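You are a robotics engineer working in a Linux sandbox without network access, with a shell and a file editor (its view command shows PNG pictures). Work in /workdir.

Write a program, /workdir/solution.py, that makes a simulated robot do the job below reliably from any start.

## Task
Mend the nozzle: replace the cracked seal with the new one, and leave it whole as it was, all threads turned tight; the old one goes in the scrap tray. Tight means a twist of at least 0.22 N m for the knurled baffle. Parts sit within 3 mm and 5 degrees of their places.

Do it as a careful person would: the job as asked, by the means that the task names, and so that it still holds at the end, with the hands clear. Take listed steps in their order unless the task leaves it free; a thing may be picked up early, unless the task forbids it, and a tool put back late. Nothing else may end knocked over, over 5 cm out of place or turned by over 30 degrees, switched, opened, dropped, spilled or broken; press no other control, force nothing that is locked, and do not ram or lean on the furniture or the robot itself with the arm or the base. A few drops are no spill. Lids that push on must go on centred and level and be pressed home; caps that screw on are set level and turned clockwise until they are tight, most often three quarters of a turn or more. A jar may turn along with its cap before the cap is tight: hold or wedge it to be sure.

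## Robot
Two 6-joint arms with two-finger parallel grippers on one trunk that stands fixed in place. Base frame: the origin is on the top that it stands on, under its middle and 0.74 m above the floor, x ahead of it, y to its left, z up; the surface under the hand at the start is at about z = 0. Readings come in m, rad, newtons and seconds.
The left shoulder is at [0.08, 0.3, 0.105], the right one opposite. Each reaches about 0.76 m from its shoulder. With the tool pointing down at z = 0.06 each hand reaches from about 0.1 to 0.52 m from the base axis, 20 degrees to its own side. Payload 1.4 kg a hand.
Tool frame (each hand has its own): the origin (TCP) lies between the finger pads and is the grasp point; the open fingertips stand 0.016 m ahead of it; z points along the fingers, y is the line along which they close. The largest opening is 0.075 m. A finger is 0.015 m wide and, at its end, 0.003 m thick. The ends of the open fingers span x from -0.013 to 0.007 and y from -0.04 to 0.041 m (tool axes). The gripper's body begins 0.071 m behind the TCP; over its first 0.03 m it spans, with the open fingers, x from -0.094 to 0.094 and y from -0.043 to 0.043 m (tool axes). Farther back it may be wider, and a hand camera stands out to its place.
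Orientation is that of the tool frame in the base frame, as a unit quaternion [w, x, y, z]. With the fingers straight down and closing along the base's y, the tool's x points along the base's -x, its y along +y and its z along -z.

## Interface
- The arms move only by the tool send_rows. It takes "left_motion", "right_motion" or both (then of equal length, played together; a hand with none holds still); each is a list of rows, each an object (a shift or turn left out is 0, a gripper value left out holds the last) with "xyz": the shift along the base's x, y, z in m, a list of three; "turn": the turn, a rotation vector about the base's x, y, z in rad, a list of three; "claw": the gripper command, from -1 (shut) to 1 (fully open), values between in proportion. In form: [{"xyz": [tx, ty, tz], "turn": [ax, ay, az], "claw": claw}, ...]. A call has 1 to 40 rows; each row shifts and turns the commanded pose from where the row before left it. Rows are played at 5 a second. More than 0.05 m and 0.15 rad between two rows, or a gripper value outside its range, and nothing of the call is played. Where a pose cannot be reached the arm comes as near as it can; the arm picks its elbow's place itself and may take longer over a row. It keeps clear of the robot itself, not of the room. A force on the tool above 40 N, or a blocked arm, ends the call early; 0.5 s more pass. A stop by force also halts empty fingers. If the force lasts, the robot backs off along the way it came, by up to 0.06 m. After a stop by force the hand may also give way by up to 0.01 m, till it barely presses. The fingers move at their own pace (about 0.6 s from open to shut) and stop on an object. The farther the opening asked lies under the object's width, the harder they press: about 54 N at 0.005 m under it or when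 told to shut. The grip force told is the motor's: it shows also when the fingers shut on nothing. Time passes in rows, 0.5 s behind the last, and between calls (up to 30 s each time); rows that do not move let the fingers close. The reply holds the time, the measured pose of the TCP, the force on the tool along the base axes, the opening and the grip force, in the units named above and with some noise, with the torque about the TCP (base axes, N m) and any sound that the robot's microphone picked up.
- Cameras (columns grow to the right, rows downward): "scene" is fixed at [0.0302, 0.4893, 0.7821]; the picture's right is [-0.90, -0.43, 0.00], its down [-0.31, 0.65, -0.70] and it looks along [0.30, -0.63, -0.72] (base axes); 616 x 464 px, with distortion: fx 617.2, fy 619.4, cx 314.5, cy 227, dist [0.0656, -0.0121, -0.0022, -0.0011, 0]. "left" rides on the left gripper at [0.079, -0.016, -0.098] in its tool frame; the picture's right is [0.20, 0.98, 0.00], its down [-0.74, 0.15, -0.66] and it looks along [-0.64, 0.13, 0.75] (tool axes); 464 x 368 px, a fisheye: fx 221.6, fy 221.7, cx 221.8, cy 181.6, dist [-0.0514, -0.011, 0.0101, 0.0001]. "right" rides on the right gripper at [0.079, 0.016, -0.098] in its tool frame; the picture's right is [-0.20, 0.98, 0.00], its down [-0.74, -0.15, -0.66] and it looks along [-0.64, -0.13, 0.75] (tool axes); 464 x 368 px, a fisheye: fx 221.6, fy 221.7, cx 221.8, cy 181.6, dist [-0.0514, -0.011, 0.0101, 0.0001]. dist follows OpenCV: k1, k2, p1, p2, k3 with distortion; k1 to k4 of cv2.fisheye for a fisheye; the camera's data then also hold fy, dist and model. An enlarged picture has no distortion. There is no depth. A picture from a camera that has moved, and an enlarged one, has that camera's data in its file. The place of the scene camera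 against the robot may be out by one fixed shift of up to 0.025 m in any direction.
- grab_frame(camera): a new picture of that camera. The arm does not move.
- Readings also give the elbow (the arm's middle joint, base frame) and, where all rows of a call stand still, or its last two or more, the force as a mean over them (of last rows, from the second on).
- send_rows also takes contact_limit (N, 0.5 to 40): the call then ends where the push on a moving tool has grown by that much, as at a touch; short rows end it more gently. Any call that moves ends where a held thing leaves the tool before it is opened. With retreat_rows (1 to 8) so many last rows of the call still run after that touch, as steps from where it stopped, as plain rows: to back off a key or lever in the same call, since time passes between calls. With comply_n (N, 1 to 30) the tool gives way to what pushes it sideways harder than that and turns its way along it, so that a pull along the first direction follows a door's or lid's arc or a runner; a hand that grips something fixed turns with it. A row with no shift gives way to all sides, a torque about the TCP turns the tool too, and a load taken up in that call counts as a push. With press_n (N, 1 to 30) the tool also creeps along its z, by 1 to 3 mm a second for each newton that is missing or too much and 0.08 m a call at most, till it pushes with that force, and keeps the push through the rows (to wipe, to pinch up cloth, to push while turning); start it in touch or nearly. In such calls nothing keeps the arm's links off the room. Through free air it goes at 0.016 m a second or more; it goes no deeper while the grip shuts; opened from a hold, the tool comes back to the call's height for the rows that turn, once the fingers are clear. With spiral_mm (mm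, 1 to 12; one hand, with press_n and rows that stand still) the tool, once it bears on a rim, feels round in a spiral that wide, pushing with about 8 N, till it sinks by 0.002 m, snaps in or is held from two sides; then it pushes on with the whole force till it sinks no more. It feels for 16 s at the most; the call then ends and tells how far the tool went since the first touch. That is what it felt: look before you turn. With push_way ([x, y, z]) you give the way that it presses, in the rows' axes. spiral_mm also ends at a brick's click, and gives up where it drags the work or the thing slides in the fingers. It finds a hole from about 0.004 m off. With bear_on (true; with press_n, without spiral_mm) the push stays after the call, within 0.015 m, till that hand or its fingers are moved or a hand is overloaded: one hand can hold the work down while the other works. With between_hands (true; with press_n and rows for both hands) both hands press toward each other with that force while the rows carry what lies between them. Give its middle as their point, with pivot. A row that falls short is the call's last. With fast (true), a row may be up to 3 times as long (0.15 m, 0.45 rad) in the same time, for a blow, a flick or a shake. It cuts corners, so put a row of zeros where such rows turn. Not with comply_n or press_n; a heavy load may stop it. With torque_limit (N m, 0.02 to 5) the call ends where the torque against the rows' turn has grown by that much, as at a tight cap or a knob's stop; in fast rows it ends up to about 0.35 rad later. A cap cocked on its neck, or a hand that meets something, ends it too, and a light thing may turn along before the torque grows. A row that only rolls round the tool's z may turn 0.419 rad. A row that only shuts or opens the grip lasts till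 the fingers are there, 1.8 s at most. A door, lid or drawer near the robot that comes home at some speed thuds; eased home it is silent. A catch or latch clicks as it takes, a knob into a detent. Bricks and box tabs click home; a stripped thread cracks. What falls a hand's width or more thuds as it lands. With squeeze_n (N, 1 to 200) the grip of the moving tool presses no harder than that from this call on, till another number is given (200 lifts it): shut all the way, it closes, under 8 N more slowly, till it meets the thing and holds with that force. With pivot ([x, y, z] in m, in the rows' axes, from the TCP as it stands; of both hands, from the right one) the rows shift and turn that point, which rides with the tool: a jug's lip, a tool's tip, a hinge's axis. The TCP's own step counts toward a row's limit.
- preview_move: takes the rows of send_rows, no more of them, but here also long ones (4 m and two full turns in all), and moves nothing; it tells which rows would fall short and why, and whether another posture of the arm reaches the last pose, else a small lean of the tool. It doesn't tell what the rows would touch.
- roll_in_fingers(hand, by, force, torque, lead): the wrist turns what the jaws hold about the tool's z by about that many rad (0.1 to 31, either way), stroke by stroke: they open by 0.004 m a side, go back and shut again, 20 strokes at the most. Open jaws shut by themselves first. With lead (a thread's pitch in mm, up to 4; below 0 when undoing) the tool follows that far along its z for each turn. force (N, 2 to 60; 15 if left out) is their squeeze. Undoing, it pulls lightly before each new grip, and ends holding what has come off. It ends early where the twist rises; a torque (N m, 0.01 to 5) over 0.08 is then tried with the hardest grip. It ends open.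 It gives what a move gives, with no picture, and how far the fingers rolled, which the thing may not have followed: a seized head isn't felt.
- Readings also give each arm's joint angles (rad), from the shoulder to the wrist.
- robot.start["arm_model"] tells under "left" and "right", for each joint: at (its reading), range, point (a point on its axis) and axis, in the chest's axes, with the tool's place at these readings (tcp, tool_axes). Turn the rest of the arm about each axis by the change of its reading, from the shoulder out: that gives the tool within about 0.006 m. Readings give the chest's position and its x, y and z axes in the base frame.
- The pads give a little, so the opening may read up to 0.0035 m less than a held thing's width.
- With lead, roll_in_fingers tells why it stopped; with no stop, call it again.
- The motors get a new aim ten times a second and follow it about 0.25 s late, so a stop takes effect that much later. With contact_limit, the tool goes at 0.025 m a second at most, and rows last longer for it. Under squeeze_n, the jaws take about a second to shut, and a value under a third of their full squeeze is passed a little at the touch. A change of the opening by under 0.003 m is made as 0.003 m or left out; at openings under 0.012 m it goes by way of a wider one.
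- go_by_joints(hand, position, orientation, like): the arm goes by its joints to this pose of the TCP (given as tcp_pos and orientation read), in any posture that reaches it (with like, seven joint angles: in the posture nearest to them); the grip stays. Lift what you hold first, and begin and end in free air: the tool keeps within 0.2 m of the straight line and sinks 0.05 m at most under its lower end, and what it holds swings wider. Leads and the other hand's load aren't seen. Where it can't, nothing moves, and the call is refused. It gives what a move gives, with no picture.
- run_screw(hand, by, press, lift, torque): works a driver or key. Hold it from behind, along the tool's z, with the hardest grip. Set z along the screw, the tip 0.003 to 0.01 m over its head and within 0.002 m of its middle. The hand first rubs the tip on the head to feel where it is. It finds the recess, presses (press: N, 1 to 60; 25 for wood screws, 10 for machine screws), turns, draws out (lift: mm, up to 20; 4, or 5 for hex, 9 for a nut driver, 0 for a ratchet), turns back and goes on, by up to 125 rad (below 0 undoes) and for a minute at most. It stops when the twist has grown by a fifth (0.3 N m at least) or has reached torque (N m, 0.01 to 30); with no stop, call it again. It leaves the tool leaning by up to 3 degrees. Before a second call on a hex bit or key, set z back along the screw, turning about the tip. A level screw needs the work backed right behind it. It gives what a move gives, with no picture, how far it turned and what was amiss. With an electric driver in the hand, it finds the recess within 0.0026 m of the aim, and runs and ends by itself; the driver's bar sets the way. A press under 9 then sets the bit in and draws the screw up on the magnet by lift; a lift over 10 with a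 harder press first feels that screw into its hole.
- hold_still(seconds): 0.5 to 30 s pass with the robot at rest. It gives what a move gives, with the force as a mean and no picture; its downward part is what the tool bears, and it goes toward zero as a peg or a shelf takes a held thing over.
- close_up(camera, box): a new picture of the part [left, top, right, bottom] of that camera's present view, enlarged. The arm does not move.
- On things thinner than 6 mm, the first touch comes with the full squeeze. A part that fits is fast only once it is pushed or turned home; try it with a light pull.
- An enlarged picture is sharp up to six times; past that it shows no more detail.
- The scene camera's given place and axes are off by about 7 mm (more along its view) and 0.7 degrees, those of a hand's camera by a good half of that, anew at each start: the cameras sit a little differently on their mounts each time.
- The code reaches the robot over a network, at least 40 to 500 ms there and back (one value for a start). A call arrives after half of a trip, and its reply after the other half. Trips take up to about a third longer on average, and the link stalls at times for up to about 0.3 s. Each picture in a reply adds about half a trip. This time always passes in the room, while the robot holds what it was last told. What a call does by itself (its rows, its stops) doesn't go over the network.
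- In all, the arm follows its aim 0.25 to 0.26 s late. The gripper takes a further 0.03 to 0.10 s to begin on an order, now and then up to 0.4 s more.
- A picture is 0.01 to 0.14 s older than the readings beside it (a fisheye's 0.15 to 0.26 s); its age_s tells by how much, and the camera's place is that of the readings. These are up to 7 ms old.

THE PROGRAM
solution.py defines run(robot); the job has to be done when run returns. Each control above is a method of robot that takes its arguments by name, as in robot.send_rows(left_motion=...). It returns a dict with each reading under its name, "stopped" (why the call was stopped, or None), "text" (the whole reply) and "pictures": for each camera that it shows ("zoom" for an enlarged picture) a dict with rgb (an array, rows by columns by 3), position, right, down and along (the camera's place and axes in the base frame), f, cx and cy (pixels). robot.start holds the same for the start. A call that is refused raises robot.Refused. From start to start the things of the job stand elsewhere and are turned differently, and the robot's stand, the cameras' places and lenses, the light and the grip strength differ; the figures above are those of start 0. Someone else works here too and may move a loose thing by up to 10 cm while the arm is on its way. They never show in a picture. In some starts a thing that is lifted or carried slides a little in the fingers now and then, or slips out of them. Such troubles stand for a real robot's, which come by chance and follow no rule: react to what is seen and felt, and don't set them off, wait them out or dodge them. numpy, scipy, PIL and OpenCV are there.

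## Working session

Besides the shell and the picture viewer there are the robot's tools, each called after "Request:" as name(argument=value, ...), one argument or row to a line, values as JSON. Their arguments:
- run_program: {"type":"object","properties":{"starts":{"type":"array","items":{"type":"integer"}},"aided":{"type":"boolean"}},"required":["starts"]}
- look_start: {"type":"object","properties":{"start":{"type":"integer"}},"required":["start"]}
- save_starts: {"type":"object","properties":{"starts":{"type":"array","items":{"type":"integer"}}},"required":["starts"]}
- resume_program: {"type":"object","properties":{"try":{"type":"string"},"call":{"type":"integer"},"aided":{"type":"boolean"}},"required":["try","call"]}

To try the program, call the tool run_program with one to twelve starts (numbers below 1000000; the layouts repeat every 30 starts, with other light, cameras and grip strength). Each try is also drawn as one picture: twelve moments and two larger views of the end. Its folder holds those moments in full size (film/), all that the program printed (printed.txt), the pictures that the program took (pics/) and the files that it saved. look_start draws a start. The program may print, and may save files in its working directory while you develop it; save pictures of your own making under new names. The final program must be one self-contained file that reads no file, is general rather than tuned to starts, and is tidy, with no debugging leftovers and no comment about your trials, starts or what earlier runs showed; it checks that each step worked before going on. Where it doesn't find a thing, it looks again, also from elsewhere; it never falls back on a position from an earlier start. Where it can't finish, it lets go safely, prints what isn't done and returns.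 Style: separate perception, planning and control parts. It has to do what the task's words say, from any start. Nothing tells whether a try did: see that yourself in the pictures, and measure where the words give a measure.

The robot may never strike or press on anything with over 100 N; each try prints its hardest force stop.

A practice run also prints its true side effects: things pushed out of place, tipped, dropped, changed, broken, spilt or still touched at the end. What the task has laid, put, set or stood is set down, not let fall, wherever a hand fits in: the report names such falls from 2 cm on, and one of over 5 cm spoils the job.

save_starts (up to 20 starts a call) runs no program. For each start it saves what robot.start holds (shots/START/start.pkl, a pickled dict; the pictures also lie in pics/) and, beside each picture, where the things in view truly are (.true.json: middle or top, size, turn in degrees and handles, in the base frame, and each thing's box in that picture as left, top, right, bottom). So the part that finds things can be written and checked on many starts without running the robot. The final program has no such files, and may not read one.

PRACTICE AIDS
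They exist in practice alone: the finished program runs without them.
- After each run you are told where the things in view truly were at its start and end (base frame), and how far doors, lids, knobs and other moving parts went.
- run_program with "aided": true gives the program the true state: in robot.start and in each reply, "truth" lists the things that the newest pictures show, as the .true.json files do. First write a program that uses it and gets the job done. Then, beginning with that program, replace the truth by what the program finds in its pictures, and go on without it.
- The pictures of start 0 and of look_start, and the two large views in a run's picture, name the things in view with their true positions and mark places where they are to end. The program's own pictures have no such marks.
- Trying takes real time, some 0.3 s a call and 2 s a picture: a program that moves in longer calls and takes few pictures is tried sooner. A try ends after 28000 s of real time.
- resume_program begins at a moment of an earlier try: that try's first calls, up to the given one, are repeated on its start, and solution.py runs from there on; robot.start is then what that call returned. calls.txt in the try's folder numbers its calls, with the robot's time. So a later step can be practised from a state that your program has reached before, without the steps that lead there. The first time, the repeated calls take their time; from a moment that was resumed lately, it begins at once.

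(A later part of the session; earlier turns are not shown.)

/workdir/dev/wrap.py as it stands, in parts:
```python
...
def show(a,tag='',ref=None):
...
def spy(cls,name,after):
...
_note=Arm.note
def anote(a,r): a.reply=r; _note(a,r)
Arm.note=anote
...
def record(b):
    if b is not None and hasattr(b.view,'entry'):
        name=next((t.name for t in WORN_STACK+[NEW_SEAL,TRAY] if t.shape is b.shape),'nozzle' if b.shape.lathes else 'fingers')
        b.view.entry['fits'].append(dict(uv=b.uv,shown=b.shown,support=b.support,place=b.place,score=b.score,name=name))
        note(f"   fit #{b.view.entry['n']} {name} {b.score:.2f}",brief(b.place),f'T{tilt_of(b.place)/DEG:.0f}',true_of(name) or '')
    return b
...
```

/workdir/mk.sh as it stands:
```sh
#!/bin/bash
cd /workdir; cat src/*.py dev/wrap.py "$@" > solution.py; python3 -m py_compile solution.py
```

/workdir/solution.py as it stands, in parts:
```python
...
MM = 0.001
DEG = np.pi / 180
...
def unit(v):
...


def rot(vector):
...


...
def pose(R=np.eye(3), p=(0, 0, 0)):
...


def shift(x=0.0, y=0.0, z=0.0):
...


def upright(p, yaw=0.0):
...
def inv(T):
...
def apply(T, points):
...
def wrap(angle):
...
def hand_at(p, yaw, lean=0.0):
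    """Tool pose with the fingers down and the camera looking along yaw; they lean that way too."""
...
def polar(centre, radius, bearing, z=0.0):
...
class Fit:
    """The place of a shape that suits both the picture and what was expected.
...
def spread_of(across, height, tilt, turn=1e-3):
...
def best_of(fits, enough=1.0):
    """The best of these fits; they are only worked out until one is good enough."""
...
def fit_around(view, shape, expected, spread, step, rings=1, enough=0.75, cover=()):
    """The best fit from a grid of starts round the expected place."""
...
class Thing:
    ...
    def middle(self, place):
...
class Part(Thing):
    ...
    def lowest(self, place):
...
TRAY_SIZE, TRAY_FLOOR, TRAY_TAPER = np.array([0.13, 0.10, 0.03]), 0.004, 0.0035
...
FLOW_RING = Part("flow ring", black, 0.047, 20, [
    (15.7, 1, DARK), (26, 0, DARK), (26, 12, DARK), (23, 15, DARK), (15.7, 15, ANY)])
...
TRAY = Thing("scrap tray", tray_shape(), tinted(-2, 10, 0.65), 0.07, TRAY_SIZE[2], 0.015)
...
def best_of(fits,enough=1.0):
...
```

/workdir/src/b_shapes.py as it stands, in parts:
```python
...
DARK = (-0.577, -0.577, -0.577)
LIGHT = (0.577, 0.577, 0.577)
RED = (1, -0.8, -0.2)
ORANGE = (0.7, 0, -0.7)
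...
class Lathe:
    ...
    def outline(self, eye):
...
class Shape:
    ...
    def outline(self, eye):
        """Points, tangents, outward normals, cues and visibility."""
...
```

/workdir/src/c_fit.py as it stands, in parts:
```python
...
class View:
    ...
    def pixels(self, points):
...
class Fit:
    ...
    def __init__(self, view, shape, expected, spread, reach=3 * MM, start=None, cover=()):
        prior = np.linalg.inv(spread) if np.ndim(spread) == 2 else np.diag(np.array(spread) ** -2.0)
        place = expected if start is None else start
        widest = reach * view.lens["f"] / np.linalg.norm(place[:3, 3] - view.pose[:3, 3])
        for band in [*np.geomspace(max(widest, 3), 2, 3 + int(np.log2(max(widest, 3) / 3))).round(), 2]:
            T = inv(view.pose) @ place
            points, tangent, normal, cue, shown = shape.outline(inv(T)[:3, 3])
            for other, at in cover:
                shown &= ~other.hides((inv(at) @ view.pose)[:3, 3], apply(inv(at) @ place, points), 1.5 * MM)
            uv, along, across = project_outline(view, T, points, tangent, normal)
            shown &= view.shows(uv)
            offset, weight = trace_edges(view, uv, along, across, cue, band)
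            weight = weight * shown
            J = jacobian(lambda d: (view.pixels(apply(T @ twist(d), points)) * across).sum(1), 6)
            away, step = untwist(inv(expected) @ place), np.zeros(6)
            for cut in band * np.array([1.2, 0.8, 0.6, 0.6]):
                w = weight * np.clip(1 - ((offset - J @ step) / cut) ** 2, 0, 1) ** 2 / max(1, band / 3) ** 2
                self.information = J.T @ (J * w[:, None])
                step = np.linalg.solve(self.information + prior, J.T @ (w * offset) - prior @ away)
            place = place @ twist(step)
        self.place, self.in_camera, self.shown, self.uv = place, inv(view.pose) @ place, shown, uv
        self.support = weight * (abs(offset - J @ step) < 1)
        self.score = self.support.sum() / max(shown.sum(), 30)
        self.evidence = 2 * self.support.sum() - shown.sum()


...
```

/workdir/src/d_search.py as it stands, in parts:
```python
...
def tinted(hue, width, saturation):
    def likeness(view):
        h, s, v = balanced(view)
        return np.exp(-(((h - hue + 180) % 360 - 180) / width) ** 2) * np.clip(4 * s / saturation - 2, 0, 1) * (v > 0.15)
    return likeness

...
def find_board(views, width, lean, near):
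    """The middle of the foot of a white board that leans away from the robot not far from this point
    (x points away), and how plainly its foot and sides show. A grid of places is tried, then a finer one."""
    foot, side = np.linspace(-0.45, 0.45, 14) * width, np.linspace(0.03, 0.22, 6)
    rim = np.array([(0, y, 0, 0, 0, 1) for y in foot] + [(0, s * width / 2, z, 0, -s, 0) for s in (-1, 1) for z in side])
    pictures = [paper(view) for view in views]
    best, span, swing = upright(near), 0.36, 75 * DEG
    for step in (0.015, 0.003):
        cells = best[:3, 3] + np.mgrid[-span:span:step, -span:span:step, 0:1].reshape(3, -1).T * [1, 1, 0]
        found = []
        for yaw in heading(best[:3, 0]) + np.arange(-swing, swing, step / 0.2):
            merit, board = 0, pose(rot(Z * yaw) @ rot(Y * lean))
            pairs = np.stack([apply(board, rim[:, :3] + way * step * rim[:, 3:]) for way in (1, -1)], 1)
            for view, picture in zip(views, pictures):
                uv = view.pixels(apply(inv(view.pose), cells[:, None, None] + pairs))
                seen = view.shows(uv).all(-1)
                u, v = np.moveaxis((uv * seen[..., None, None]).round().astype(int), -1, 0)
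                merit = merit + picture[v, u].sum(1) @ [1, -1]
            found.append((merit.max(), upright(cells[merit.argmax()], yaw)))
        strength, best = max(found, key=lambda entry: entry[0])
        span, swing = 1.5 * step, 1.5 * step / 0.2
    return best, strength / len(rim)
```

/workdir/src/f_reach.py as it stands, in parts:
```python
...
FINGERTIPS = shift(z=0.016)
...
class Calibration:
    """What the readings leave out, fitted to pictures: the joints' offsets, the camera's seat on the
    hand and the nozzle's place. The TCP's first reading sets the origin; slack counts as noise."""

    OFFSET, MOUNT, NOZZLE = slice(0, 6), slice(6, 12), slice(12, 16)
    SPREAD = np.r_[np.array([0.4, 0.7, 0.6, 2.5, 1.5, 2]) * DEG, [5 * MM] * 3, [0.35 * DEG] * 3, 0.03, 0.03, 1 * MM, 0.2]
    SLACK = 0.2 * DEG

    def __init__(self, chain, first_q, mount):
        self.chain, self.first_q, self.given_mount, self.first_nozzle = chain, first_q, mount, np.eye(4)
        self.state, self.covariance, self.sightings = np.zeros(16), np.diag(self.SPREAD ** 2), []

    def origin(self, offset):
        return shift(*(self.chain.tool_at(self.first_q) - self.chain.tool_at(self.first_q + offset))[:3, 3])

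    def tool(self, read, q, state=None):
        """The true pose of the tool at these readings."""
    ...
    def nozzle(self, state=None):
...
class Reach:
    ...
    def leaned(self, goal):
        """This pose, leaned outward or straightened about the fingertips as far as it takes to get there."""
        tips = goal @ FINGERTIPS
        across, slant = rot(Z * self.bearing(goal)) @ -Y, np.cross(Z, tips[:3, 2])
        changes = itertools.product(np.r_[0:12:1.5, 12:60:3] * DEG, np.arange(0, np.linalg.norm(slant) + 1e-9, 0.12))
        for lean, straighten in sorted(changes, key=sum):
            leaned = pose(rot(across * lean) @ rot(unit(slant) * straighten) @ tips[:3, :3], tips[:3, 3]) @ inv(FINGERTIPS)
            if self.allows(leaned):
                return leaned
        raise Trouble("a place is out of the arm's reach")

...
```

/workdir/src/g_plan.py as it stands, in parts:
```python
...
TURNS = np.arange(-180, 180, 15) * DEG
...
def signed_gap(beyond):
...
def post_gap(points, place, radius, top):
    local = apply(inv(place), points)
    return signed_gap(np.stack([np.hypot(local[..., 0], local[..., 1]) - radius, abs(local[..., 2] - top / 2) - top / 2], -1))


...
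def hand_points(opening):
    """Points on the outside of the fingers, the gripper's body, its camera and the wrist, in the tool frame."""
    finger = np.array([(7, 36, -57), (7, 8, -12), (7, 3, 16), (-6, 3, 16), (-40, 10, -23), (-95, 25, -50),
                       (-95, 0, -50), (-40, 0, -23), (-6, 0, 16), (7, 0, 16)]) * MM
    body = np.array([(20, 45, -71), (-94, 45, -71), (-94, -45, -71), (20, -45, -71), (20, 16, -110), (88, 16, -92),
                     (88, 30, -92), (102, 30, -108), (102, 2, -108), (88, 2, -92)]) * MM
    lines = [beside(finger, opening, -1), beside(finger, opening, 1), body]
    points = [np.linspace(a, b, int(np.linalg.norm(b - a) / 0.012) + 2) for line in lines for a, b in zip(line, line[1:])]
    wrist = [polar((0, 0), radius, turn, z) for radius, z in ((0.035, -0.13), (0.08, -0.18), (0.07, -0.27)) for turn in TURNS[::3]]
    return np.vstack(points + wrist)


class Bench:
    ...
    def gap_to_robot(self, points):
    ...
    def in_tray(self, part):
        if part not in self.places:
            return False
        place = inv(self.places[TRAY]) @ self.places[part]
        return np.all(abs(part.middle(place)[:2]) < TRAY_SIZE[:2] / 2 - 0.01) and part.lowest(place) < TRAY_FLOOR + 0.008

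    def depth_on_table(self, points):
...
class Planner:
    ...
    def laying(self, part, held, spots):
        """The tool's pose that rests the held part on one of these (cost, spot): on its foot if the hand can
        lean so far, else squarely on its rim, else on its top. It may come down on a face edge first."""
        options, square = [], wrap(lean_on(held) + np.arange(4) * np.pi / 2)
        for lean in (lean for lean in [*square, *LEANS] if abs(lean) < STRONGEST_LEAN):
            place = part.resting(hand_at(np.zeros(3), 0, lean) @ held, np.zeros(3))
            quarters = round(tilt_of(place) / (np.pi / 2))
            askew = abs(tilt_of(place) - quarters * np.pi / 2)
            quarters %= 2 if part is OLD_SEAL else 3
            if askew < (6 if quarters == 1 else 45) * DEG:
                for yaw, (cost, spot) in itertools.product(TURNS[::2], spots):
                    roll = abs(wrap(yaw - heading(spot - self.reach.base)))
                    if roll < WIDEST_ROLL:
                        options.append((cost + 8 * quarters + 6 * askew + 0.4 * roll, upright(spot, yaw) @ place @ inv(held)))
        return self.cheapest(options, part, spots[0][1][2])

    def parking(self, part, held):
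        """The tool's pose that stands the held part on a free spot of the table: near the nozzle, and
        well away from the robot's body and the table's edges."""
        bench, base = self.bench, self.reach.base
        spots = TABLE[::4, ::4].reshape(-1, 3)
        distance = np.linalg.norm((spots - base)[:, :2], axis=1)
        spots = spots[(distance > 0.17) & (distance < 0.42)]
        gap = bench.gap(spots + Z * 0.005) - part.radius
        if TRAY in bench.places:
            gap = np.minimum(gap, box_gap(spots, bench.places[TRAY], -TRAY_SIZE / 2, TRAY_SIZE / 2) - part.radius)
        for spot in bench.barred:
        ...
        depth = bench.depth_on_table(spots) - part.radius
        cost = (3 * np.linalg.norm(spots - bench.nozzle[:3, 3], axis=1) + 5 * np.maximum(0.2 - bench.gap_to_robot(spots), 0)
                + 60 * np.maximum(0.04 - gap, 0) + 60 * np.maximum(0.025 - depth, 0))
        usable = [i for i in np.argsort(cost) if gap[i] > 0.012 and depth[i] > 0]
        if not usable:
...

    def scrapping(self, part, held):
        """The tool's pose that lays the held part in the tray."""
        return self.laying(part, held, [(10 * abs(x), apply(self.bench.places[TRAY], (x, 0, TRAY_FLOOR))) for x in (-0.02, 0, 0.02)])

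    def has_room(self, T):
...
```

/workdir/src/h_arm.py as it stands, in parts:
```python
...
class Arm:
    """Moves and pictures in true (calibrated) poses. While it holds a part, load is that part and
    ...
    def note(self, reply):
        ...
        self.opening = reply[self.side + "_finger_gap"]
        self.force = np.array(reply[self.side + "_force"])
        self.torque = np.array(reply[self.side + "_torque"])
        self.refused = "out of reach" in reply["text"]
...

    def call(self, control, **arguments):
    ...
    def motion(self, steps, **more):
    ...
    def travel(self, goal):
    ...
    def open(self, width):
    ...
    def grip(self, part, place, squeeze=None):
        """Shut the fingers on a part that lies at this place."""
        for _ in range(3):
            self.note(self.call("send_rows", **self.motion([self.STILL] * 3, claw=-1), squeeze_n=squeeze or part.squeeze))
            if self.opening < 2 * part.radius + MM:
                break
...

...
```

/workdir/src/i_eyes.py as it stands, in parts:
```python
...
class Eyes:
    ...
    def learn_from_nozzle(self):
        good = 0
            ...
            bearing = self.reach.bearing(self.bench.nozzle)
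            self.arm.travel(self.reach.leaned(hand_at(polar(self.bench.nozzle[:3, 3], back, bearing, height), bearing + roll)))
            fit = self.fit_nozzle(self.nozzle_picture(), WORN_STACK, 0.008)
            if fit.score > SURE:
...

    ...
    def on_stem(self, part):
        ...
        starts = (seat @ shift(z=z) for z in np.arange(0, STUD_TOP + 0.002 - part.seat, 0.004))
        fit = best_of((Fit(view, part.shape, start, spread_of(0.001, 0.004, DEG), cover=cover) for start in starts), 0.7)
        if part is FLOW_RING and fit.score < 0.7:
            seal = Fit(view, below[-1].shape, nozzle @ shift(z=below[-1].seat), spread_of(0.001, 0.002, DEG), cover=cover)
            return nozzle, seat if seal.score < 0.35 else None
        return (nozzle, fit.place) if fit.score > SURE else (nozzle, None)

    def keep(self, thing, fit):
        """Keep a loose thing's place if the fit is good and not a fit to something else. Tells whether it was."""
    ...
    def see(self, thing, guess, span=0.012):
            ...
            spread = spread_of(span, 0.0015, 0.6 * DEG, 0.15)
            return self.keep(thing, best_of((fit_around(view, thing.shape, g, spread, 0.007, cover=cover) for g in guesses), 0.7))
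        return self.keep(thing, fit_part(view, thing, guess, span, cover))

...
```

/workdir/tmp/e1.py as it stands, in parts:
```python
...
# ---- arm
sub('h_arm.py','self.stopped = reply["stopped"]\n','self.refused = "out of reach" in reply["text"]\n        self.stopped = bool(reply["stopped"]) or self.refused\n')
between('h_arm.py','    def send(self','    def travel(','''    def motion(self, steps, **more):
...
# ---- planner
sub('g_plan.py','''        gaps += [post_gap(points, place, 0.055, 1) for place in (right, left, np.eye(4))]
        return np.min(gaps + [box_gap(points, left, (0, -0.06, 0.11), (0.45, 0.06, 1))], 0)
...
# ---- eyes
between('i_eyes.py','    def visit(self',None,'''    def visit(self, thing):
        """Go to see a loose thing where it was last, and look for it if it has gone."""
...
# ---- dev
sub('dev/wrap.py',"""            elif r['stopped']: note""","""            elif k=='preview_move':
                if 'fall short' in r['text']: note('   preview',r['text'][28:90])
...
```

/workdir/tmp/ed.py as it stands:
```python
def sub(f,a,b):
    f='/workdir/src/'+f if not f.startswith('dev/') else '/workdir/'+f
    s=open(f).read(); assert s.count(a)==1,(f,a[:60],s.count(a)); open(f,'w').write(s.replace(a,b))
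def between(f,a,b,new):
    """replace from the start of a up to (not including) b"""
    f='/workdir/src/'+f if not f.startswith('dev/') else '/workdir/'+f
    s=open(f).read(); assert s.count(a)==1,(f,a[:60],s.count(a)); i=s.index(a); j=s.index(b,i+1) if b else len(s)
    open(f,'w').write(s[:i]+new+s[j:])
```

```bash
cd /workdir && python3 - <<'E'
import sys
sys.path.insert(0,'tmp')
from ed import *
sub('d_search.py','''        return np.exp(-(((h - hue + 180) % 360 - 180) / width) ** 2) * np.clip(4 * s / saturation - 2, 0, 1) * (v > 0.15)
''','''        off = (h - hue + 180) % 360 - 180
        return np.exp(-(off / width) ** 2) * np.clip(4 * s / saturation - 2, 0, 1) * (v > 0.15)
''')
sub('d_search.py','''    rim = np.array([(0, y, 0, 0, 0, 1) for y in foot] + [(0, s * width / 2, z, 0, -s, 0) for s in (-1, 1) for z in side])
''','''    rim = np.array([(0, y, 0, 0, 0, 1) for y in foot]
                   + [(0, s * width / 2, z, 0, -s, 0) for s in (-1, 1) for z in side])
''')
sub('f_reach.py','''    SPREAD = np.r_[np.array([0.4, 0.7, 0.6, 2.5, 1.5, 2]) * DEG, [5 * MM] * 3, [0.35 * DEG] * 3, 0.03, 0.03, 1 * MM, 0.2]
''','''    SPREAD = np.r_[np.array([0.4, 0.7, 0.6, 2.5, 1.5, 2]) * DEG,
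                   [5 * MM] * 3, [0.35 * DEG] * 3,
                   0.03, 0.03, 1 * MM, 0.2]
''')
sub('f_reach.py','''            leaned = pose(rot(across * lean) @ rot(unit(slant) * straighten) @ tips[:3, :3], tips[:3, 3]) @ inv(FINGERTIPS)
''','''            turned = rot(across * lean) @ rot(unit(slant) * straighten) @ tips[:3, :3]
            leaned = pose(turned, tips[:3, 3]) @ inv(FINGERTIPS)
''')
sub('g_plan.py','''    return signed_gap(np.stack([np.hypot(local[..., 0], local[..., 1]) - radius, abs(local[..., 2] - top / 2) - top / 2], -1))
''','''    from_axis = np.hypot(local[..., 0], local[..., 1])
    return signed_gap(np.stack([from_axis - radius, abs(local[..., 2] - top / 2) - top / 2], -1))
''')
sub('g_plan.py','''    points = [np.linspace(a, b, int(np.linalg.norm(b - a) / 0.012) + 2) for line in lines for a, b in zip(line, line[1:])]
    wrist = [polar((0, 0), radius, turn, z) for radius, z in ((0.035, -0.13), (0.08, -0.18), (0.07, -0.27)) for turn in TURNS[::3]]
''','''    points = [np.linspace(a, b, int(np.linalg.norm(b - a) / 0.012) + 2)
              for line in lines for a, b in zip(line, line[1:])]
    wrist = [polar((0, 0), radius, turn, z)
             for radius, z in ((0.035, -0.13), (0.08, -0.18), (0.07, -0.27)) for turn in TURNS[::3]]
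''')
sub('g_plan.py','''        return np.all(abs(part.middle(place)[:2]) < TRAY_SIZE[:2] / 2 - 0.01) and part.lowest(place) < TRAY_FLOOR + 0.008
''','''        within = np.all(abs(part.middle(place)[:2]) < TRAY_SIZE[:2] / 2 - 0.01)
        return within and part.lowest(place) < TRAY_FLOOR + 0.008
''')
sub('g_plan.py','''                        options.append((cost + 8 * quarters + 6 * askew + 0.4 * roll, upright(spot, yaw) @ place @ inv(held)))
''','''                        goal = upright(spot, yaw) @ place @ inv(held)
                        options.append((cost + 8 * quarters + 6 * askew + 0.4 * roll, goal))
''')
sub('g_plan.py','''        cost = (3 * np.linalg.norm(spots - bench.nozzle[:3, 3], axis=1) + 5 * np.maximum(0.2 - bench.gap_to_robot(spots), 0)
''','''        cost = (3 * np.linalg.norm(spots - bench.nozzle[:3, 3], axis=1)
                + 5 * np.maximum(0.2 - bench.gap_to_robot(spots), 0)
''')
sub('g_plan.py','''        return self.laying(part, held, [(10 * abs(x), apply(self.bench.places[TRAY], (x, 0, TRAY_FLOOR))) for x in (-0.02, 0, 0.02)])
''','''        tray = self.bench.places[TRAY]
        return self.laying(part, held, [(10 * abs(x), apply(tray, (x, 0, TRAY_FLOOR))) for x in (-0.02, 0, 0.02)])
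''')
sub('h_arm.py','''        for _ in range(3):
            self.note(self.call("send_rows", **self.motion([self.STILL] * 3, claw=-1), squeeze_n=squeeze or part.squeeze))
''','''        shut = self.motion([self.STILL] * 3, claw=-1)
        for _ in range(3):
            self.note(self.call("send_rows", **shut, squeeze_n=squeeze or part.squeeze))
''')
sub('i_eyes.py','''            self.arm.travel(self.reach.leaned(hand_at(polar(self.bench.nozzle[:3, 3], back, bearing, height), bearing + roll)))
''','''            goal = hand_at(polar(self.bench.nozzle[:3, 3], back, bearing, height), bearing + roll)
            self.arm.travel(self.reach.leaned(goal))
''')
sub('i_eyes.py','''        fit = best_of((Fit(view, part.shape, start, spread_of(0.001, 0.004, DEG), cover=cover) for start in starts), 0.7)
        if part is FLOW_RING and fit.score < 0.7:
            seal = Fit(view, below[-1].shape, nozzle @ shift(z=below[-1].seat), spread_of(0.001, 0.002, DEG), cover=cover)
            return nozzle, seat if seal.score < 0.35 else None
''','''        spread = spread_of(0.001, 0.004, DEG)
        fit = best_of((Fit(view, part.shape, start, spread, cover=cover) for start in starts), 0.7)
        if part is FLOW_RING and fit.score < 0.7:  # black on black: it is there if it hides the seal
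            seal, spread = below[-1], spread_of(0.001, 0.002, DEG)
            bare = Fit(view, seal.shape, nozzle @ shift(z=seal.seat), spread, cover=cover).score >= 0.35
            return nozzle, None if bare else seat
''')
sub('i_eyes.py','''            return self.keep(thing, best_of((fit_around(view, thing.shape, g, spread, 0.007, cover=cover) for g in guesses), 0.7))
''','''            fits = (fit_around(view, thing.shape, turned, spread, 0.007, cover=cover) for turned in guesses)
            return self.keep(thing, best_of(fits, 0.7))
''')
E
awk 'length>120 {print FILENAME": "FNR": "length}' src/*.py; cat src/*.py > solution.py; python3 -m py_compile solution.py; python3 - <<'E'
import ast,re
s=open('/workdir/solution.py').read(); t=ast.parse(s)
names=set()
for n in ast.walk(t):
    if isinstance(n,(ast.FunctionDef,ast.ClassDef)): names.add(n.name)
    elif isinstance(n,ast.Name) and isinstance(n.ctx,ast.Store): names.add(n.id)
    elif isinstance(n,ast.Attribute) and isinstance(n.ctx,ast.Store): names.add(n.attr)
print([n for n in sorted(names) if len(re.findall(r'\b'+n+r'\b',s))<2])
loads={n.attr for n in ast.walk(t) if isinstance(n,ast.Attribute) and isinstance(n.ctx,ast.Load)}
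print([n.attr for n in ast.walk(t) if isinstance(n,ast.Attribute) and isinstance(n.ctx,ast.Store) and n.attr not in loads])
E
wc solution.py
```

```text
['LIGHT']
['force', 'shown', 'uv']
 1729  9929 82581 solution.py
```

```bash
cd /workdir && python3 - <<'E'
import sys
sys.path.insert(0,'tmp')
from ed import *
sub('b_shapes.py','LIGHT = (0.577, 0.577, 0.577)\n','')
sub('h_arm.py','''        self.force = np.array(reply[self.side + "_force"])\n''','')
sub('c_fit.py','''self.place, self.in_camera, self.shown, self.uv = place, inv(view.pose) @ place, shown, uv''','''self.place, self.in_camera = place, inv(view.pose) @ place''')
sub('dev/wrap.py',"def anote(a,r): a.reply=r; _note(a,r)","def anote(a,r): a.reply=r; a.force=np.array(r[a.side+'_force']); _note(a,r)")
sub('dev/wrap.py',"        b.view.entry['fits'].append(","        pts,_,_,_,b.shown=b.shape.outline(inv(b.in_camera)[:3,3]); b.uv=b.view.pixels(apply(b.in_camera,pts))\n        b.view.entry['fits'].append(")
E
cat src/*.py > solution.py; python3 -m py_compile solution.py; grep -n "show(\|note(\"" solution.py
```

```text
(no output)
```

Request:
run_program(
  starts=[100,101,102,103,105,106,107,108,109,110,111,112],
)

```text
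start 100: the program ran to its end; ended at 785 s after 448 calls; force stops 0; side effects: none; picture: runs/034_start100/film.png
truly, at the start (base frame, m): new seal middle [0.325, 0.156, 0.006], turned -56.0 degrees; flow ring middle [0.28, -0.065, 0.054], turned -90.0 degrees; pattern sleeve middle [0.28, -0.065, 0.078], turned -90.0 degrees; toothed ring middle [0.28, -0.065, 0.1], turned -90.0 degrees; knurled baffle middle [0.28, -0.065, 0.114], turned -90.0 degrees; cracked seal middle [0.28, -0.065, 0.042], turned -90.0 degrees; scrap tray top [0.285, -0.305, 0.004], turned -90.0 degrees; scrap tray middle [0.285, -0.305, 0.015], turned -90.0 degrees; leaflet middle [0.534, -0.071, 0.133], turned -97.0 degrees
truly, at the end (base frame, m): new seal middle [0.28, -0.065, 0.042], turned -9.0 degrees; flow ring middle [0.28, -0.064, 0.054], turned -90.0 degrees; pattern sleeve middle [0.279, -0.065, 0.078], turned -91.0 degrees; toothed ring middle [0.279, -0.066, 0.1], turned -90.0 degrees; knurled baffle middle [0.28, -0.065, 0.114], turned -147.0 degrees; cracked seal middle [0.284, -0.313, 0.01], turned -135.0 degrees; scrap tray top [0.284, -0.312, 0.004], turned -90.0 degrees; scrap tray middle [0.284, -0.312, 0.015], turned -90.0 degrees; leaflet middle [0.534, -0.071, 0.133], turned -97.0 degrees; gauge rest middle [0.325, 0.8, 0.01], turned -90.0 degrees
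The nozzle is mended.

start 101: the program ran to its end; ended at 730 s after 373 calls; force stops 0; side effects: none; picture: runs/034_start101/film.png
truly, at the start (base frame, m): new seal middle [0.147, 0.111, 0.006], turned 16.0 degrees; flow ring middle [0.28, -0.065, 0.054], turned -90.0 degrees; pattern sleeve middle [0.28, -0.065, 0.078], turned -90.0 degrees; toothed ring middle [0.28, -0.065, 0.1], turned -90.0 degrees; knurled baffle middle [0.28, -0.065, 0.114], turned -90.0 degrees; cracked seal middle [0.28, -0.065, 0.042], turned -90.0 degrees; scrap tray top [0.285, -0.305, 0.004], turned -90.0 degrees; scrap tray middle [0.285, -0.305, 0.015], turned -90.0 degrees; leaflet middle [0.585, -0.045, 0.133], turned -90.0 degrees
truly, at the end (base frame, m): new seal middle [0.279, -0.065, 0.042], turned 63.0 degrees; flow ring middle [0.279, -0.065, 0.054], turned -89.0 degrees; pattern sleeve middle [0.281, -0.066, 0.078], turned -91.0 degrees; toothed ring middle [0.28, -0.066, 0.1], turned -91.0 degrees; knurled baffle middle [0.28, -0.065, 0.114], turned -158.0 degrees; cracked seal middle [0.285, -0.312, 0.01], turned -135.0 degrees; scrap tray top [0.284, -0.311, 0.004], turned -90.0 degrees; scrap tray middle [0.284, -0.311, 0.015], turned -90.0 degrees; gauge rest middle [0.325, 0.8, 0.01], turned -90.0 degrees; leaflet middle [0.585, -0.045, 0.133], turned -90.0 degrees
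The nozzle is mended.

start 102: the program ran to its end; ended at 705 s after 368 calls; force stops 0; side effects: none; picture: runs/034_start102/film.png
truly, at the start (base frame, m): new seal middle [0.202, 0.129, 0.006], turned -68.0 degrees; flow ring middle [0.28, -0.065, 0.054], turned -90.0 degrees; pattern sleeve middle [0.28, -0.065, 0.078], turned -90.0 degrees; toothed ring middle [0.28, -0.065, 0.1], turned -90.0 degrees; knurled baffle middle [0.28, -0.065, 0.114], turned -90.0 degrees; cracked seal middle [0.28, -0.065, 0.042], turned -90.0 degrees; scrap tray top [0.285, -0.305, 0.004], turned -90.0 degrees; scrap tray middle [0.285, -0.305, 0.015], turned -90.0 degrees; leaflet middle [0.588, -0.103, 0.133], turned -97.0 degrees
truly, at the end (base frame, m): new seal middle [0.28, -0.065, 0.041], turned -22.0 degrees; flow ring middle [0.281, -0.065, 0.054], turned -90.0 degrees; pattern sleeve middle [0.28, -0.064, 0.078], turned -88.0 degrees; toothed ring middle [0.28, -0.065, 0.1], turned -89.0 degrees; knurled baffle middle [0.28, -0.065, 0.114], turned 78.0 degrees; cracked seal middle [0.282, -0.312, 0.01], turned -136.0 degrees; scrap tray top [0.284, -0.31, 0.004], turned -90.0 degrees; scrap tray middle [0.284, -0.31, 0.015], turned -90.0 degrees; leaflet middle [0.588, -0.103, 0.133], turned -97.0 degrees; gauge rest middle [0.325, 0.8, 0.01], turned -90.0 degrees
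The nozzle is mended.

start 103: the program ran to its end; ended at 685 s after 345 calls; force stops 0; side effects: none; picture: runs/034_start103/film.png
truly, at the start (base frame, m): new seal middle [0.231, 0.076, 0.006], turned 169.0 degrees; flow ring middle [0.23, -0.065, 0.054], turned -90.0 degrees; pattern sleeve middle [0.23, -0.065, 0.078], turned -90.0 degrees; toothed ring middle [0.23, -0.065, 0.1], turned -90.0 degrees; knurled baffle middle [0.23, -0.065, 0.114], turned -90.0 degrees; cracked seal middle [0.23, -0.065, 0.042], turned -90.0 degrees; scrap tray top [0.235, -0.305, 0.004], turned -90.0 degrees; scrap tray middle [0.235, -0.305, 0.015], turned -90.0 degrees; leaflet middle [0.528, 0.061, 0.133], turned -102.0 degrees
truly, at the end (base frame, m): new seal middle [0.23, -0.066, 0.041], turned -138.0 degrees; flow ring middle [0.23, -0.065, 0.054], turned -90.0 degrees; pattern sleeve middle [0.231, -0.065, 0.078], turned -90.0 degrees; toothed ring middle [0.231, -0.065, 0.1], turned -90.0 degrees; knurled baffle middle [0.23, -0.065, 0.114], turned 171.0 degrees; cracked seal middle [0.232, -0.315, 0.01], turned -143.0 degrees; scrap tray top [0.234, -0.313, 0.004], turned -90.0 degrees; scrap tray middle [0.234, -0.313, 0.015], turned -90.0 degrees; gauge rest middle [0.275, 0.8, 0.01], turned -90.0 degrees
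The nozzle is mended.

start 105: the program ran to its end; ended at 701 s after 335 calls; force stops 0; side effects: none; picture: runs/034_start105/film.png
truly, at the start (base frame, m): new seal middle [0.246, -0.015, 0.006], turned -168.0 degrees; flow ring middle [0.315, -0.131, 0.054], turned -45.0 degrees; pattern sleeve middle [0.315, -0.131, 0.078], turned -45.0 degrees; toothed ring middle [0.315, -0.131, 0.1], turned -45.0 degrees; knurled baffle middle [0.315, -0.131, 0.114], turned -45.0 degrees; cracked seal middle [0.315, -0.131, 0.042], turned -45.0 degrees; scrap tray top [0.488, -0.297, 0.004], turned -45.0 degrees; scrap tray middle [0.488, -0.297, 0.015], turned -45.0 degrees; leaflet middle [0.466, 0.049, 0.133], turned -36.0 degrees
truly, at the end (base frame, m): new seal middle [0.314, -0.13, 0.041], turned -134.0 degrees; flow ring middle [0.314, -0.13, 0.054], turned -44.0 degrees; pattern sleeve middle [0.314, -0.13, 0.078], turned -44.0 degrees; toothed ring middle [0.314, -0.13, 0.1], turned -43.0 degrees; knurled baffle middle [0.315, -0.131, 0.114], turned -105.0 degrees; cracked seal middle [0.485, -0.298, 0.01], turned -47.0 degrees; scrap tray top [0.488, -0.297, 0.004], turned -45.0 degrees; scrap tray middle [0.488, -0.297, 0.015], turned -45.0 degrees; leaflet middle [0.466, 0.049, 0.133], turned -36.0 degrees
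The nozzle is mended.

start 106: the program ran to its end; ended at 715 s after 393 calls; force stops 0; side effects: none; picture: runs/034_start106/film.png
truly, at the start (base frame, m): new seal middle [0.194, 0.097, 0.006], turned 165.0 degrees; flow ring middle [0.23, -0.065, 0.054], turned -90.0 degrees; pattern sleeve middle [0.23, -0.065, 0.078], turned -90.0 degrees; toothed ring middle [0.23, -0.065, 0.1], turned -90.0 degrees; knurled baffle middle [0.23, -0.065, 0.114], turned -90.0 degrees; cracked seal middle [0.23, -0.065, 0.042], turned -90.0 degrees; scrap tray top [0.235, -0.305, 0.004], turned -90.0 degrees; scrap tray middle [0.235, -0.305, 0.015], turned -90.0 degrees; leaflet middle [0.512, -0.126, 0.133], turned -104.0 degrees
truly, at the end (base frame, m): new seal middle [0.231, -0.065, 0.042], turned -142.0 degrees; flow ring middle [0.23, -0.066, 0.054], turned -87.0 degrees; pattern sleeve middle [0.23, -0.065, 0.078], turned -81.0 degrees; toothed ring middle [0.229, -0.066, 0.1], turned -90.0 degrees; knurled baffle middle [0.23, -0.065, 0.114], turned -165.0 degrees; cracked seal middle [0.233, -0.313, 0.01], turned -143.0 degrees; scrap tray top [0.234, -0.313, 0.004], turned -90.0 degrees; scrap tray middle [0.234, -0.313, 0.015], turned -90.0 degrees; leaflet middle [0.512, -0.126, 0.133], turned -104.0 degrees
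Trying to put the cracked seal in the scrap tray: the cracked seal is not between the fingers.
Trying to put the cracked seal in the scrap tray: the fingers did not get hold of the cracked seal.
The nozzle is mended.

start 107: the program ran to its end; ended at 770 s after 395 calls; force stops 0; side effects: none; picture: runs/034_start107/film.png
truly, at the start (base frame, m): new seal middle [0.154, 0.039, 0.006], turned -137.0 degrees; flow ring middle [0.315, -0.131, 0.054], turned -45.0 degrees; pattern sleeve middle [0.315, -0.131, 0.078], turned -45.0 degrees; toothed ring middle [0.315, -0.131, 0.1], turned -45.0 degrees; knurled baffle middle [0.315, -0.131, 0.114], turned -45.0 degrees; cracked seal middle [0.315, -0.131, 0.042], turned -45.0 degrees; scrap tray top [0.488, -0.297, 0.004], turned -45.0 degrees; scrap tray middle [0.488, -0.297, 0.015], turned -45.0 degrees; leaflet middle [0.496, 0.034, 0.133], turned -46.0 degrees
truly, at the end (base frame, m): new seal middle [0.316, -0.131, 0.041], turned -103.0 degrees; flow ring middle [0.315, -0.132, 0.054], turned -44.0 degrees; pattern sleeve middle [0.314, -0.13, 0.078], turned -19.0 degrees; toothed ring middle [0.314, -0.131, 0.1], turned -42.0 degrees; knurled baffle middle [0.315, -0.131, 0.114], turned -94.0 degrees; cracked seal middle [0.489, -0.297, 0.01], turned -47.0 degrees; scrap tray top [0.488, -0.297, 0.004], turned -45.0 degrees; scrap tray middle [0.488, -0.297, 0.015], turned -45.0 degrees; leaflet middle [0.496, 0.034, 0.133], turned -46.0 degrees
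Trying to put on the pattern sleeve: the pattern sleeve is not between the fingers.
The nozzle is mended.

start 108: the program ran to its end; ended at 707 s after 345 calls; force stops 0; side effects: none; picture: runs/034_start108/film.png
truly, at the start (base frame, m): new seal middle [0.169, -0.072, 0.006], turned 105.0 degrees; flow ring middle [0.315, -0.131, 0.054], turned -45.0 degrees; pattern sleeve middle [0.315, -0.131, 0.078], turned -45.0 degrees; toothed ring middle [0.315, -0.131, 0.1], turned -45.0 degrees; knurled baffle middle [0.315, -0.131, 0.114], turned -45.0 degrees; cracked seal middle [0.315, -0.131, 0.042], turned -45.0 degrees; scrap tray top [0.488, -0.297, 0.004], turned -45.0 degrees; scrap tray middle [0.488, -0.297, 0.015], turned -45.0 degrees; leaflet middle [0.511, 0.125, 0.133], turned -46.0 degrees
truly, at the end (base frame, m): new seal middle [0.315, -0.131, 0.041], turned 138.0 degrees; flow ring middle [0.314, -0.13, 0.054], turned -44.0 degrees; pattern sleeve middle [0.314, -0.13, 0.078], turned -42.0 degrees; toothed ring middle [0.314, -0.131, 0.1], turned -43.0 degrees; knurled baffle middle [0.315, -0.131, 0.114], turned -106.0 degrees; cracked seal middle [0.489, -0.298, 0.01], turned -47.0 degrees; scrap tray top [0.488, -0.297, 0.004], turned -45.0 degrees; scrap tray middle [0.488, -0.297, 0.015], turned -45.0 degrees
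The nozzle is mended.

start 109: the program ran to its end; ended at 863 s after 463 calls; force stops 0; side effects: none; picture: runs/034_start109/film.png
truly, at the start (base frame, m): new seal middle [0.379, -0.094, 0.006], turned 168.0 degrees; flow ring middle [0.23, -0.115, 0.054], turned -90.0 degrees; pattern sleeve middle [0.23, -0.115, 0.078], turned -90.0 degrees; toothed ring middle [0.23, -0.115, 0.1], turned -90.0 degrees; knurled baffle middle [0.23, -0.115, 0.114], turned -90.0 degrees; cracked seal middle [0.23, -0.115, 0.042], turned -90.0 degrees; scrap tray top [0.235, -0.355, 0.004], turned -90.0 degrees; scrap tray middle [0.235, -0.355, 0.015], turned -90.0 degrees; leaflet middle [0.552, -0.046, 0.133], turned -86.0 degrees
truly, at the end (base frame, m): new seal middle [0.229, -0.115, 0.041], turned -141.0 degrees; flow ring middle [0.229, -0.115, 0.054], turned -87.0 degrees; pattern sleeve middle [0.23, -0.115, 0.078], turned -87.0 degrees; toothed ring middle [0.231, -0.116, 0.1], turned -36.0 degrees; knurled baffle middle [0.23, -0.115, 0.114], turned -152.0 degrees; cracked seal middle [0.234, -0.36, 0.01], turned -135.0 degrees; scrap tray top [0.234, -0.362, 0.004], turned -90.0 degrees; scrap tray middle [0.234, -0.362, 0.015], turned -90.0 degrees; leaflet middle [0.552, -0.046, 0.133], turned -86.0 degrees
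Trying to take off the pattern sleeve: the pattern sleeve is not between the fingers.
Trying to put the cracked seal in the scrap tray: the cracked seal is not in the tray.
Trying to put on the toothed ring: the toothed ring is no longer where it was.
The nozzle is mended.

start 110: the program ran to its end; ended at 721 s after 356 calls; force stops 0; side effects: none; picture: runs/034_start110/film.png
truly, at the start (base frame, m): new seal middle [0.229, 0.067, 0.006], turned -37.0 degrees; flow ring middle [0.28, -0.115, 0.054], turned -90.0 degrees; pattern sleeve middle [0.28, -0.115, 0.078], turned -90.0 degrees; toothed ring middle [0.28, -0.115, 0.1], turned -90.0 degrees; knurled baffle middle [0.28, -0.115, 0.114], turned -90.0 degrees; cracked seal middle [0.28, -0.115, 0.042], turned -90.0 degrees; scrap tray top [0.285, -0.355, 0.004], turned -90.0 degrees; scrap tray middle [0.285, -0.355, 0.015], turned -90.0 degrees; leaflet middle [0.588, -0.096, 0.133], turned -86.0 degrees
truly, at the end (base frame, m): new seal middle [0.279, -0.115, 0.041], turned 2.0 degrees; flow ring middle [0.281, -0.116, 0.054], turned -91.0 degrees; pattern sleeve middle [0.281, -0.115, 0.078], turned -91.0 degrees; toothed ring middle [0.279, -0.114, 0.1], turned -92.0 degrees; knurled baffle middle [0.28, -0.115, 0.114], turned -146.0 degrees; cracked seal middle [0.283, -0.363, 0.01], turned -132.0 degrees; scrap tray top [0.284, -0.364, 0.004], turned -90.0 degrees; scrap tray middle [0.284, -0.364, 0.015], turned -90.0 degrees; gauge rest middle [0.325, 0.75, 0.01], turned -90.0 degrees; leaflet middle [0.588, -0.096, 0.133], turned -86.0 degrees
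The nozzle is mended.

start 111: the program ran to its end; ended at 936 s after 442 calls; force stops 0; side effects: none; picture: runs/034_start111/film.png
truly, at the start (base frame, m): new seal middle [0.163, -0.022, 0.006], turned -177.0 degrees; flow ring middle [0.23, -0.165, 0.054], turned -90.0 degrees; pattern sleeve middle [0.23, -0.165, 0.078], turned -90.0 degrees; toothed ring middle [0.23, -0.165, 0.1], turned -90.0 degrees; knurled baffle middle [0.23, -0.165, 0.114], turned -90.0 degrees; cracked seal middle [0.23, -0.165, 0.042], turned -90.0 degrees; scrap tray top [0.235, -0.405, 0.004], turned -90.0 degrees; leaflet middle [0.503, -0.275, 0.133], turned -103.0 degrees; scrap tray middle [0.235, -0.405, 0.015], turned -90.0 degrees; gauge rest middle [0.275, 0.7, 0.01], turned -90.0 degrees
truly, at the end (base frame, m): new seal middle [0.23, -0.165, 0.041], turned -138.0 degrees; flow ring middle [0.23, -0.166, 0.054], turned -135.0 degrees; pattern sleeve middle [0.229, -0.165, 0.078], turned -89.0 degrees; toothed ring middle [0.23, -0.164, 0.1], turned -90.0 degrees; knurled baffle middle [0.23, -0.165, 0.114], turned -157.0 degrees; cracked seal middle [0.23, -0.412, 0.01], turned -132.0 degrees; scrap tray top [0.233, -0.412, 0.004], turned -90.0 degrees; scrap tray middle [0.233, -0.412, 0.015], turned -90.0 degrees; leaflet middle [0.503, -0.275, 0.133], turned -103.0 degrees; gauge rest middle [0.275, 0.7, 0.01], turned -90.0 degrees
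Trying to put on the flow ring: the flow ring is not between the fingers.
Trying to put on the flow ring: the flow ring is not between the fingers.
Trying to put on the flow ring: the flow ring is not between the fingers.
The nozzle is mended.

start 112: the program ran to its end; ended at 695 s after 351 calls; force stops 0; side effects: none; picture: runs/034_start112/film.png
truly, at the start (base frame, m): new seal middle [0.152, -0.034, 0.006], turned 122.0 degrees; flow ring middle [0.28, -0.065, 0.054], turned -90.0 degrees; pattern sleeve middle [0.28, -0.065, 0.078], turned -90.0 degrees; toothed ring middle [0.28, -0.065, 0.1], turned -90.0 degrees; knurled baffle middle [0.28, -0.065, 0.114], turned -90.0 degrees; cracked seal middle [0.28, -0.065, 0.042], turned -90.0 degrees; scrap tray top [0.285, -0.305, 0.004], turned -90.0 degrees; scrap tray middle [0.285, -0.305, 0.015], turned -90.0 degrees; leaflet middle [0.595, -0.064, 0.133], turned -94.0 degrees
truly, at the end (base frame, m): new seal middle [0.28, -0.065, 0.041], turned 169.0 degrees; flow ring middle [0.279, -0.065, 0.054], turned -88.0 degrees; pattern sleeve middle [0.279, -0.066, 0.078], turned -89.0 degrees; toothed ring middle [0.28, -0.065, 0.1], turned -87.0 degrees; knurled baffle middle [0.28, -0.065, 0.114], turned -141.0 degrees; cracked seal middle [0.287, -0.307, 0.01], turned -135.0 degrees; scrap tray top [0.285, -0.305, 0.004], turned -90.0 degrees; scrap tray middle [0.285, -0.305, 0.015], turned -90.0 degrees; gauge rest middle [0.325, 0.8, 0.01], turned -90.0 degrees; leaflet middle [0.595, -0.064, 0.133], turned -94.0 degrees
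The nozzle is mended.
```

```bash
cd /workdir && cp solution.py bak/solution_034.py && cp -r src bak/src_v5 && ls runs/034_start102 | head; wc runs/034_start102/calls.txt; tail -62 runs/034_start102/calls.txt | cut -c1-220; cat dev/t1.py
```

```text
calls.txt
film
film.png
pics
printed.txt
solution.py
 368 1472 7935 runs/034_start102/calls.txt
307 557.4 s send_rows
308 557.5 s close_up
309 563.5 s send_rows
310 563.6 s close_up
311 568.9 s send_rows
312 570.4 s send_rows
313 570.5 s close_up
314 575.6 s send_rows
315 575.8 s close_up
316 581.7 s send_rows
317 584.2 s send_rows
318 585.3 s send_rows
319 587.3 s send_rows
320 594.4 s send_rows
321 595.4 s send_rows
322 599.1 s send_rows
323 600.2 s send_rows
324 602.2 s send_rows
325 609.2 s send_rows
326 610.2 s send_rows
327 613.9 s send_rows
328 615.0 s send_rows
329 617.2 s send_rows
330 624.2 s send_rows
331 625.2 s send_rows
332 628.9 s send_rows
333 630.0 s send_rows
334 631.0 s send_rows
335 633.1 s send_rows
336 640.0 s send_rows
337 641.1 s send_rows
338 644.8 s send_rows
339 645.8 s send_rows
340 647.8 s send_rows
341 654.9 s send_rows
342 655.9 s send_rows
343 659.6 s send_rows
344 660.7 s send_rows
345 662.7 s send_rows
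346 669.8 s send_rows
347 670.8 s send_rows
348 674.5 s send_rows
349 676.6 s send_rows
350 682.9 s send_rows
351 684.1 s send_rows
352 686.4 s send_rows
353 688.2 s send_rows
354 689.3 s send_rows
355 690.4 s send_rows
356 691.4 s send_rows
357 692.5 s send_rows
358 693.5 s send_rows
359 694.5 s send_rows
360 695.6 s send_rows
361 697.3 s send_rows
362 697.4 s close_up
363 697.9 s preview_move
364 701.8 s send_rows
365 701.9 s close_up
366 702.5 s close_up
367 703.8 s send_rows
368 705.3 s send_rows
def after_job(job):
    if job.steps: return
    LIMIT[0]+=300
    a=job.arm; part=BAFFLE; nozzle,foot=job.reach_for(part)
    job.grip_for_stroke(part,nozzle,foot,-0.3,50); tw=[]
    for k in range(16):
        a.follow([a.tool@pose(rot(-Z*0.03))]); tw.append(-a.torque[2])
    print('breakaway',np.array(tw))
    a.open(.06); a.rise(.03)
```

View /workdir/runs/034_start102/film.png

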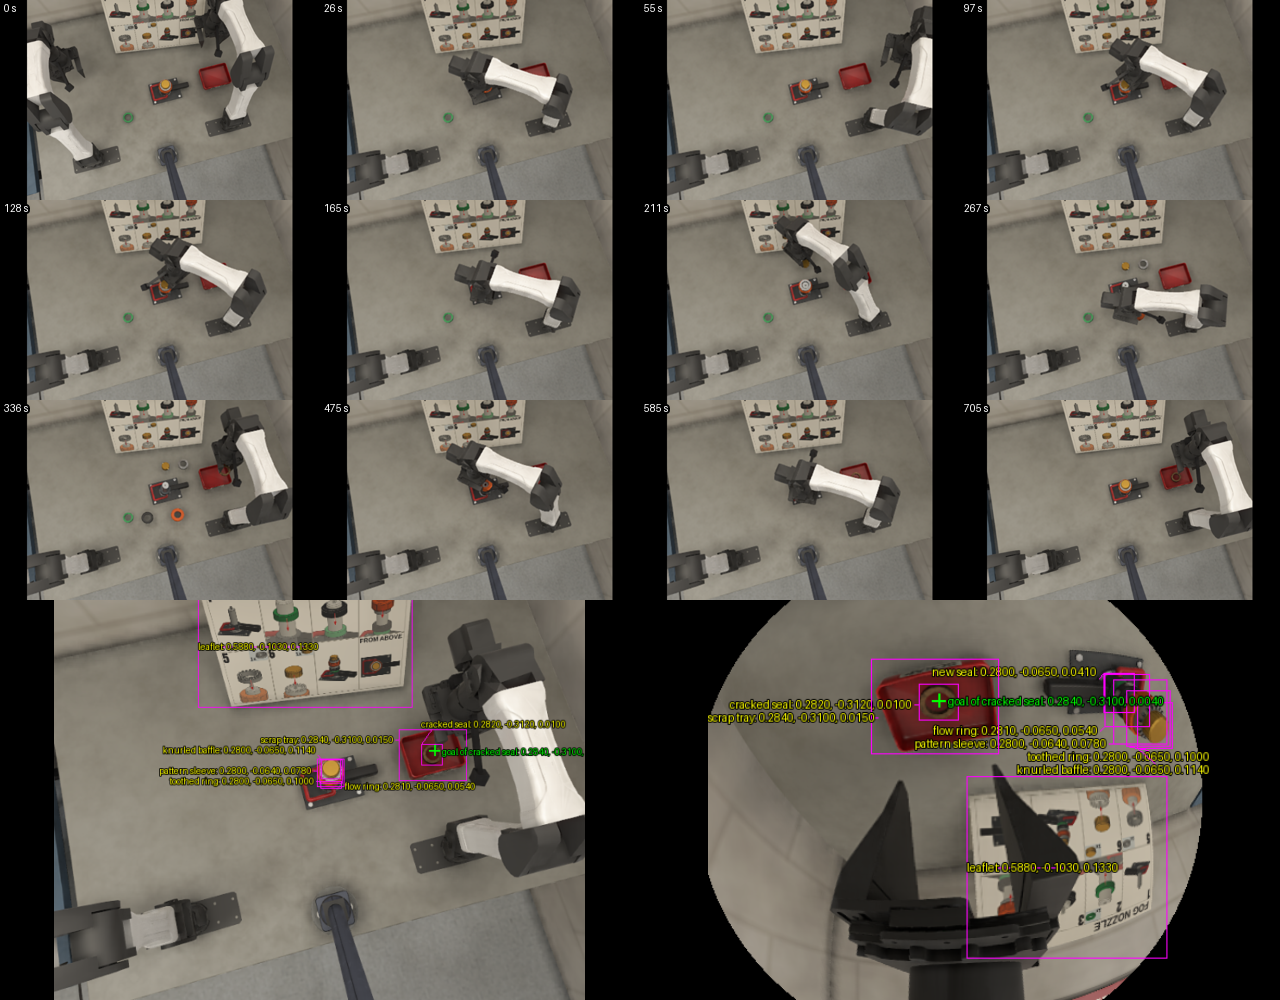

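```bash
cd /workdir && cat >> dev/wrap.py <<'E'
def _nip(j,r,*a): note('   nip',r,j.arm.torque)
spy(Job,'nip_up',_nip)
_follow=Arm.follow
def _f(a,path,*x,**k):
    r=_follow(a,path,*x,**k)
    if JOB and JOB[0].steps and JOB[0].steps[0][0].startswith('turn') and a.load: show(a,'turn',JOB[0].bench.nozzle[:3,3])
    return r
Arm.follow=_f
E
./mk.sh dev/t1.py
```

```text
(no output)
```

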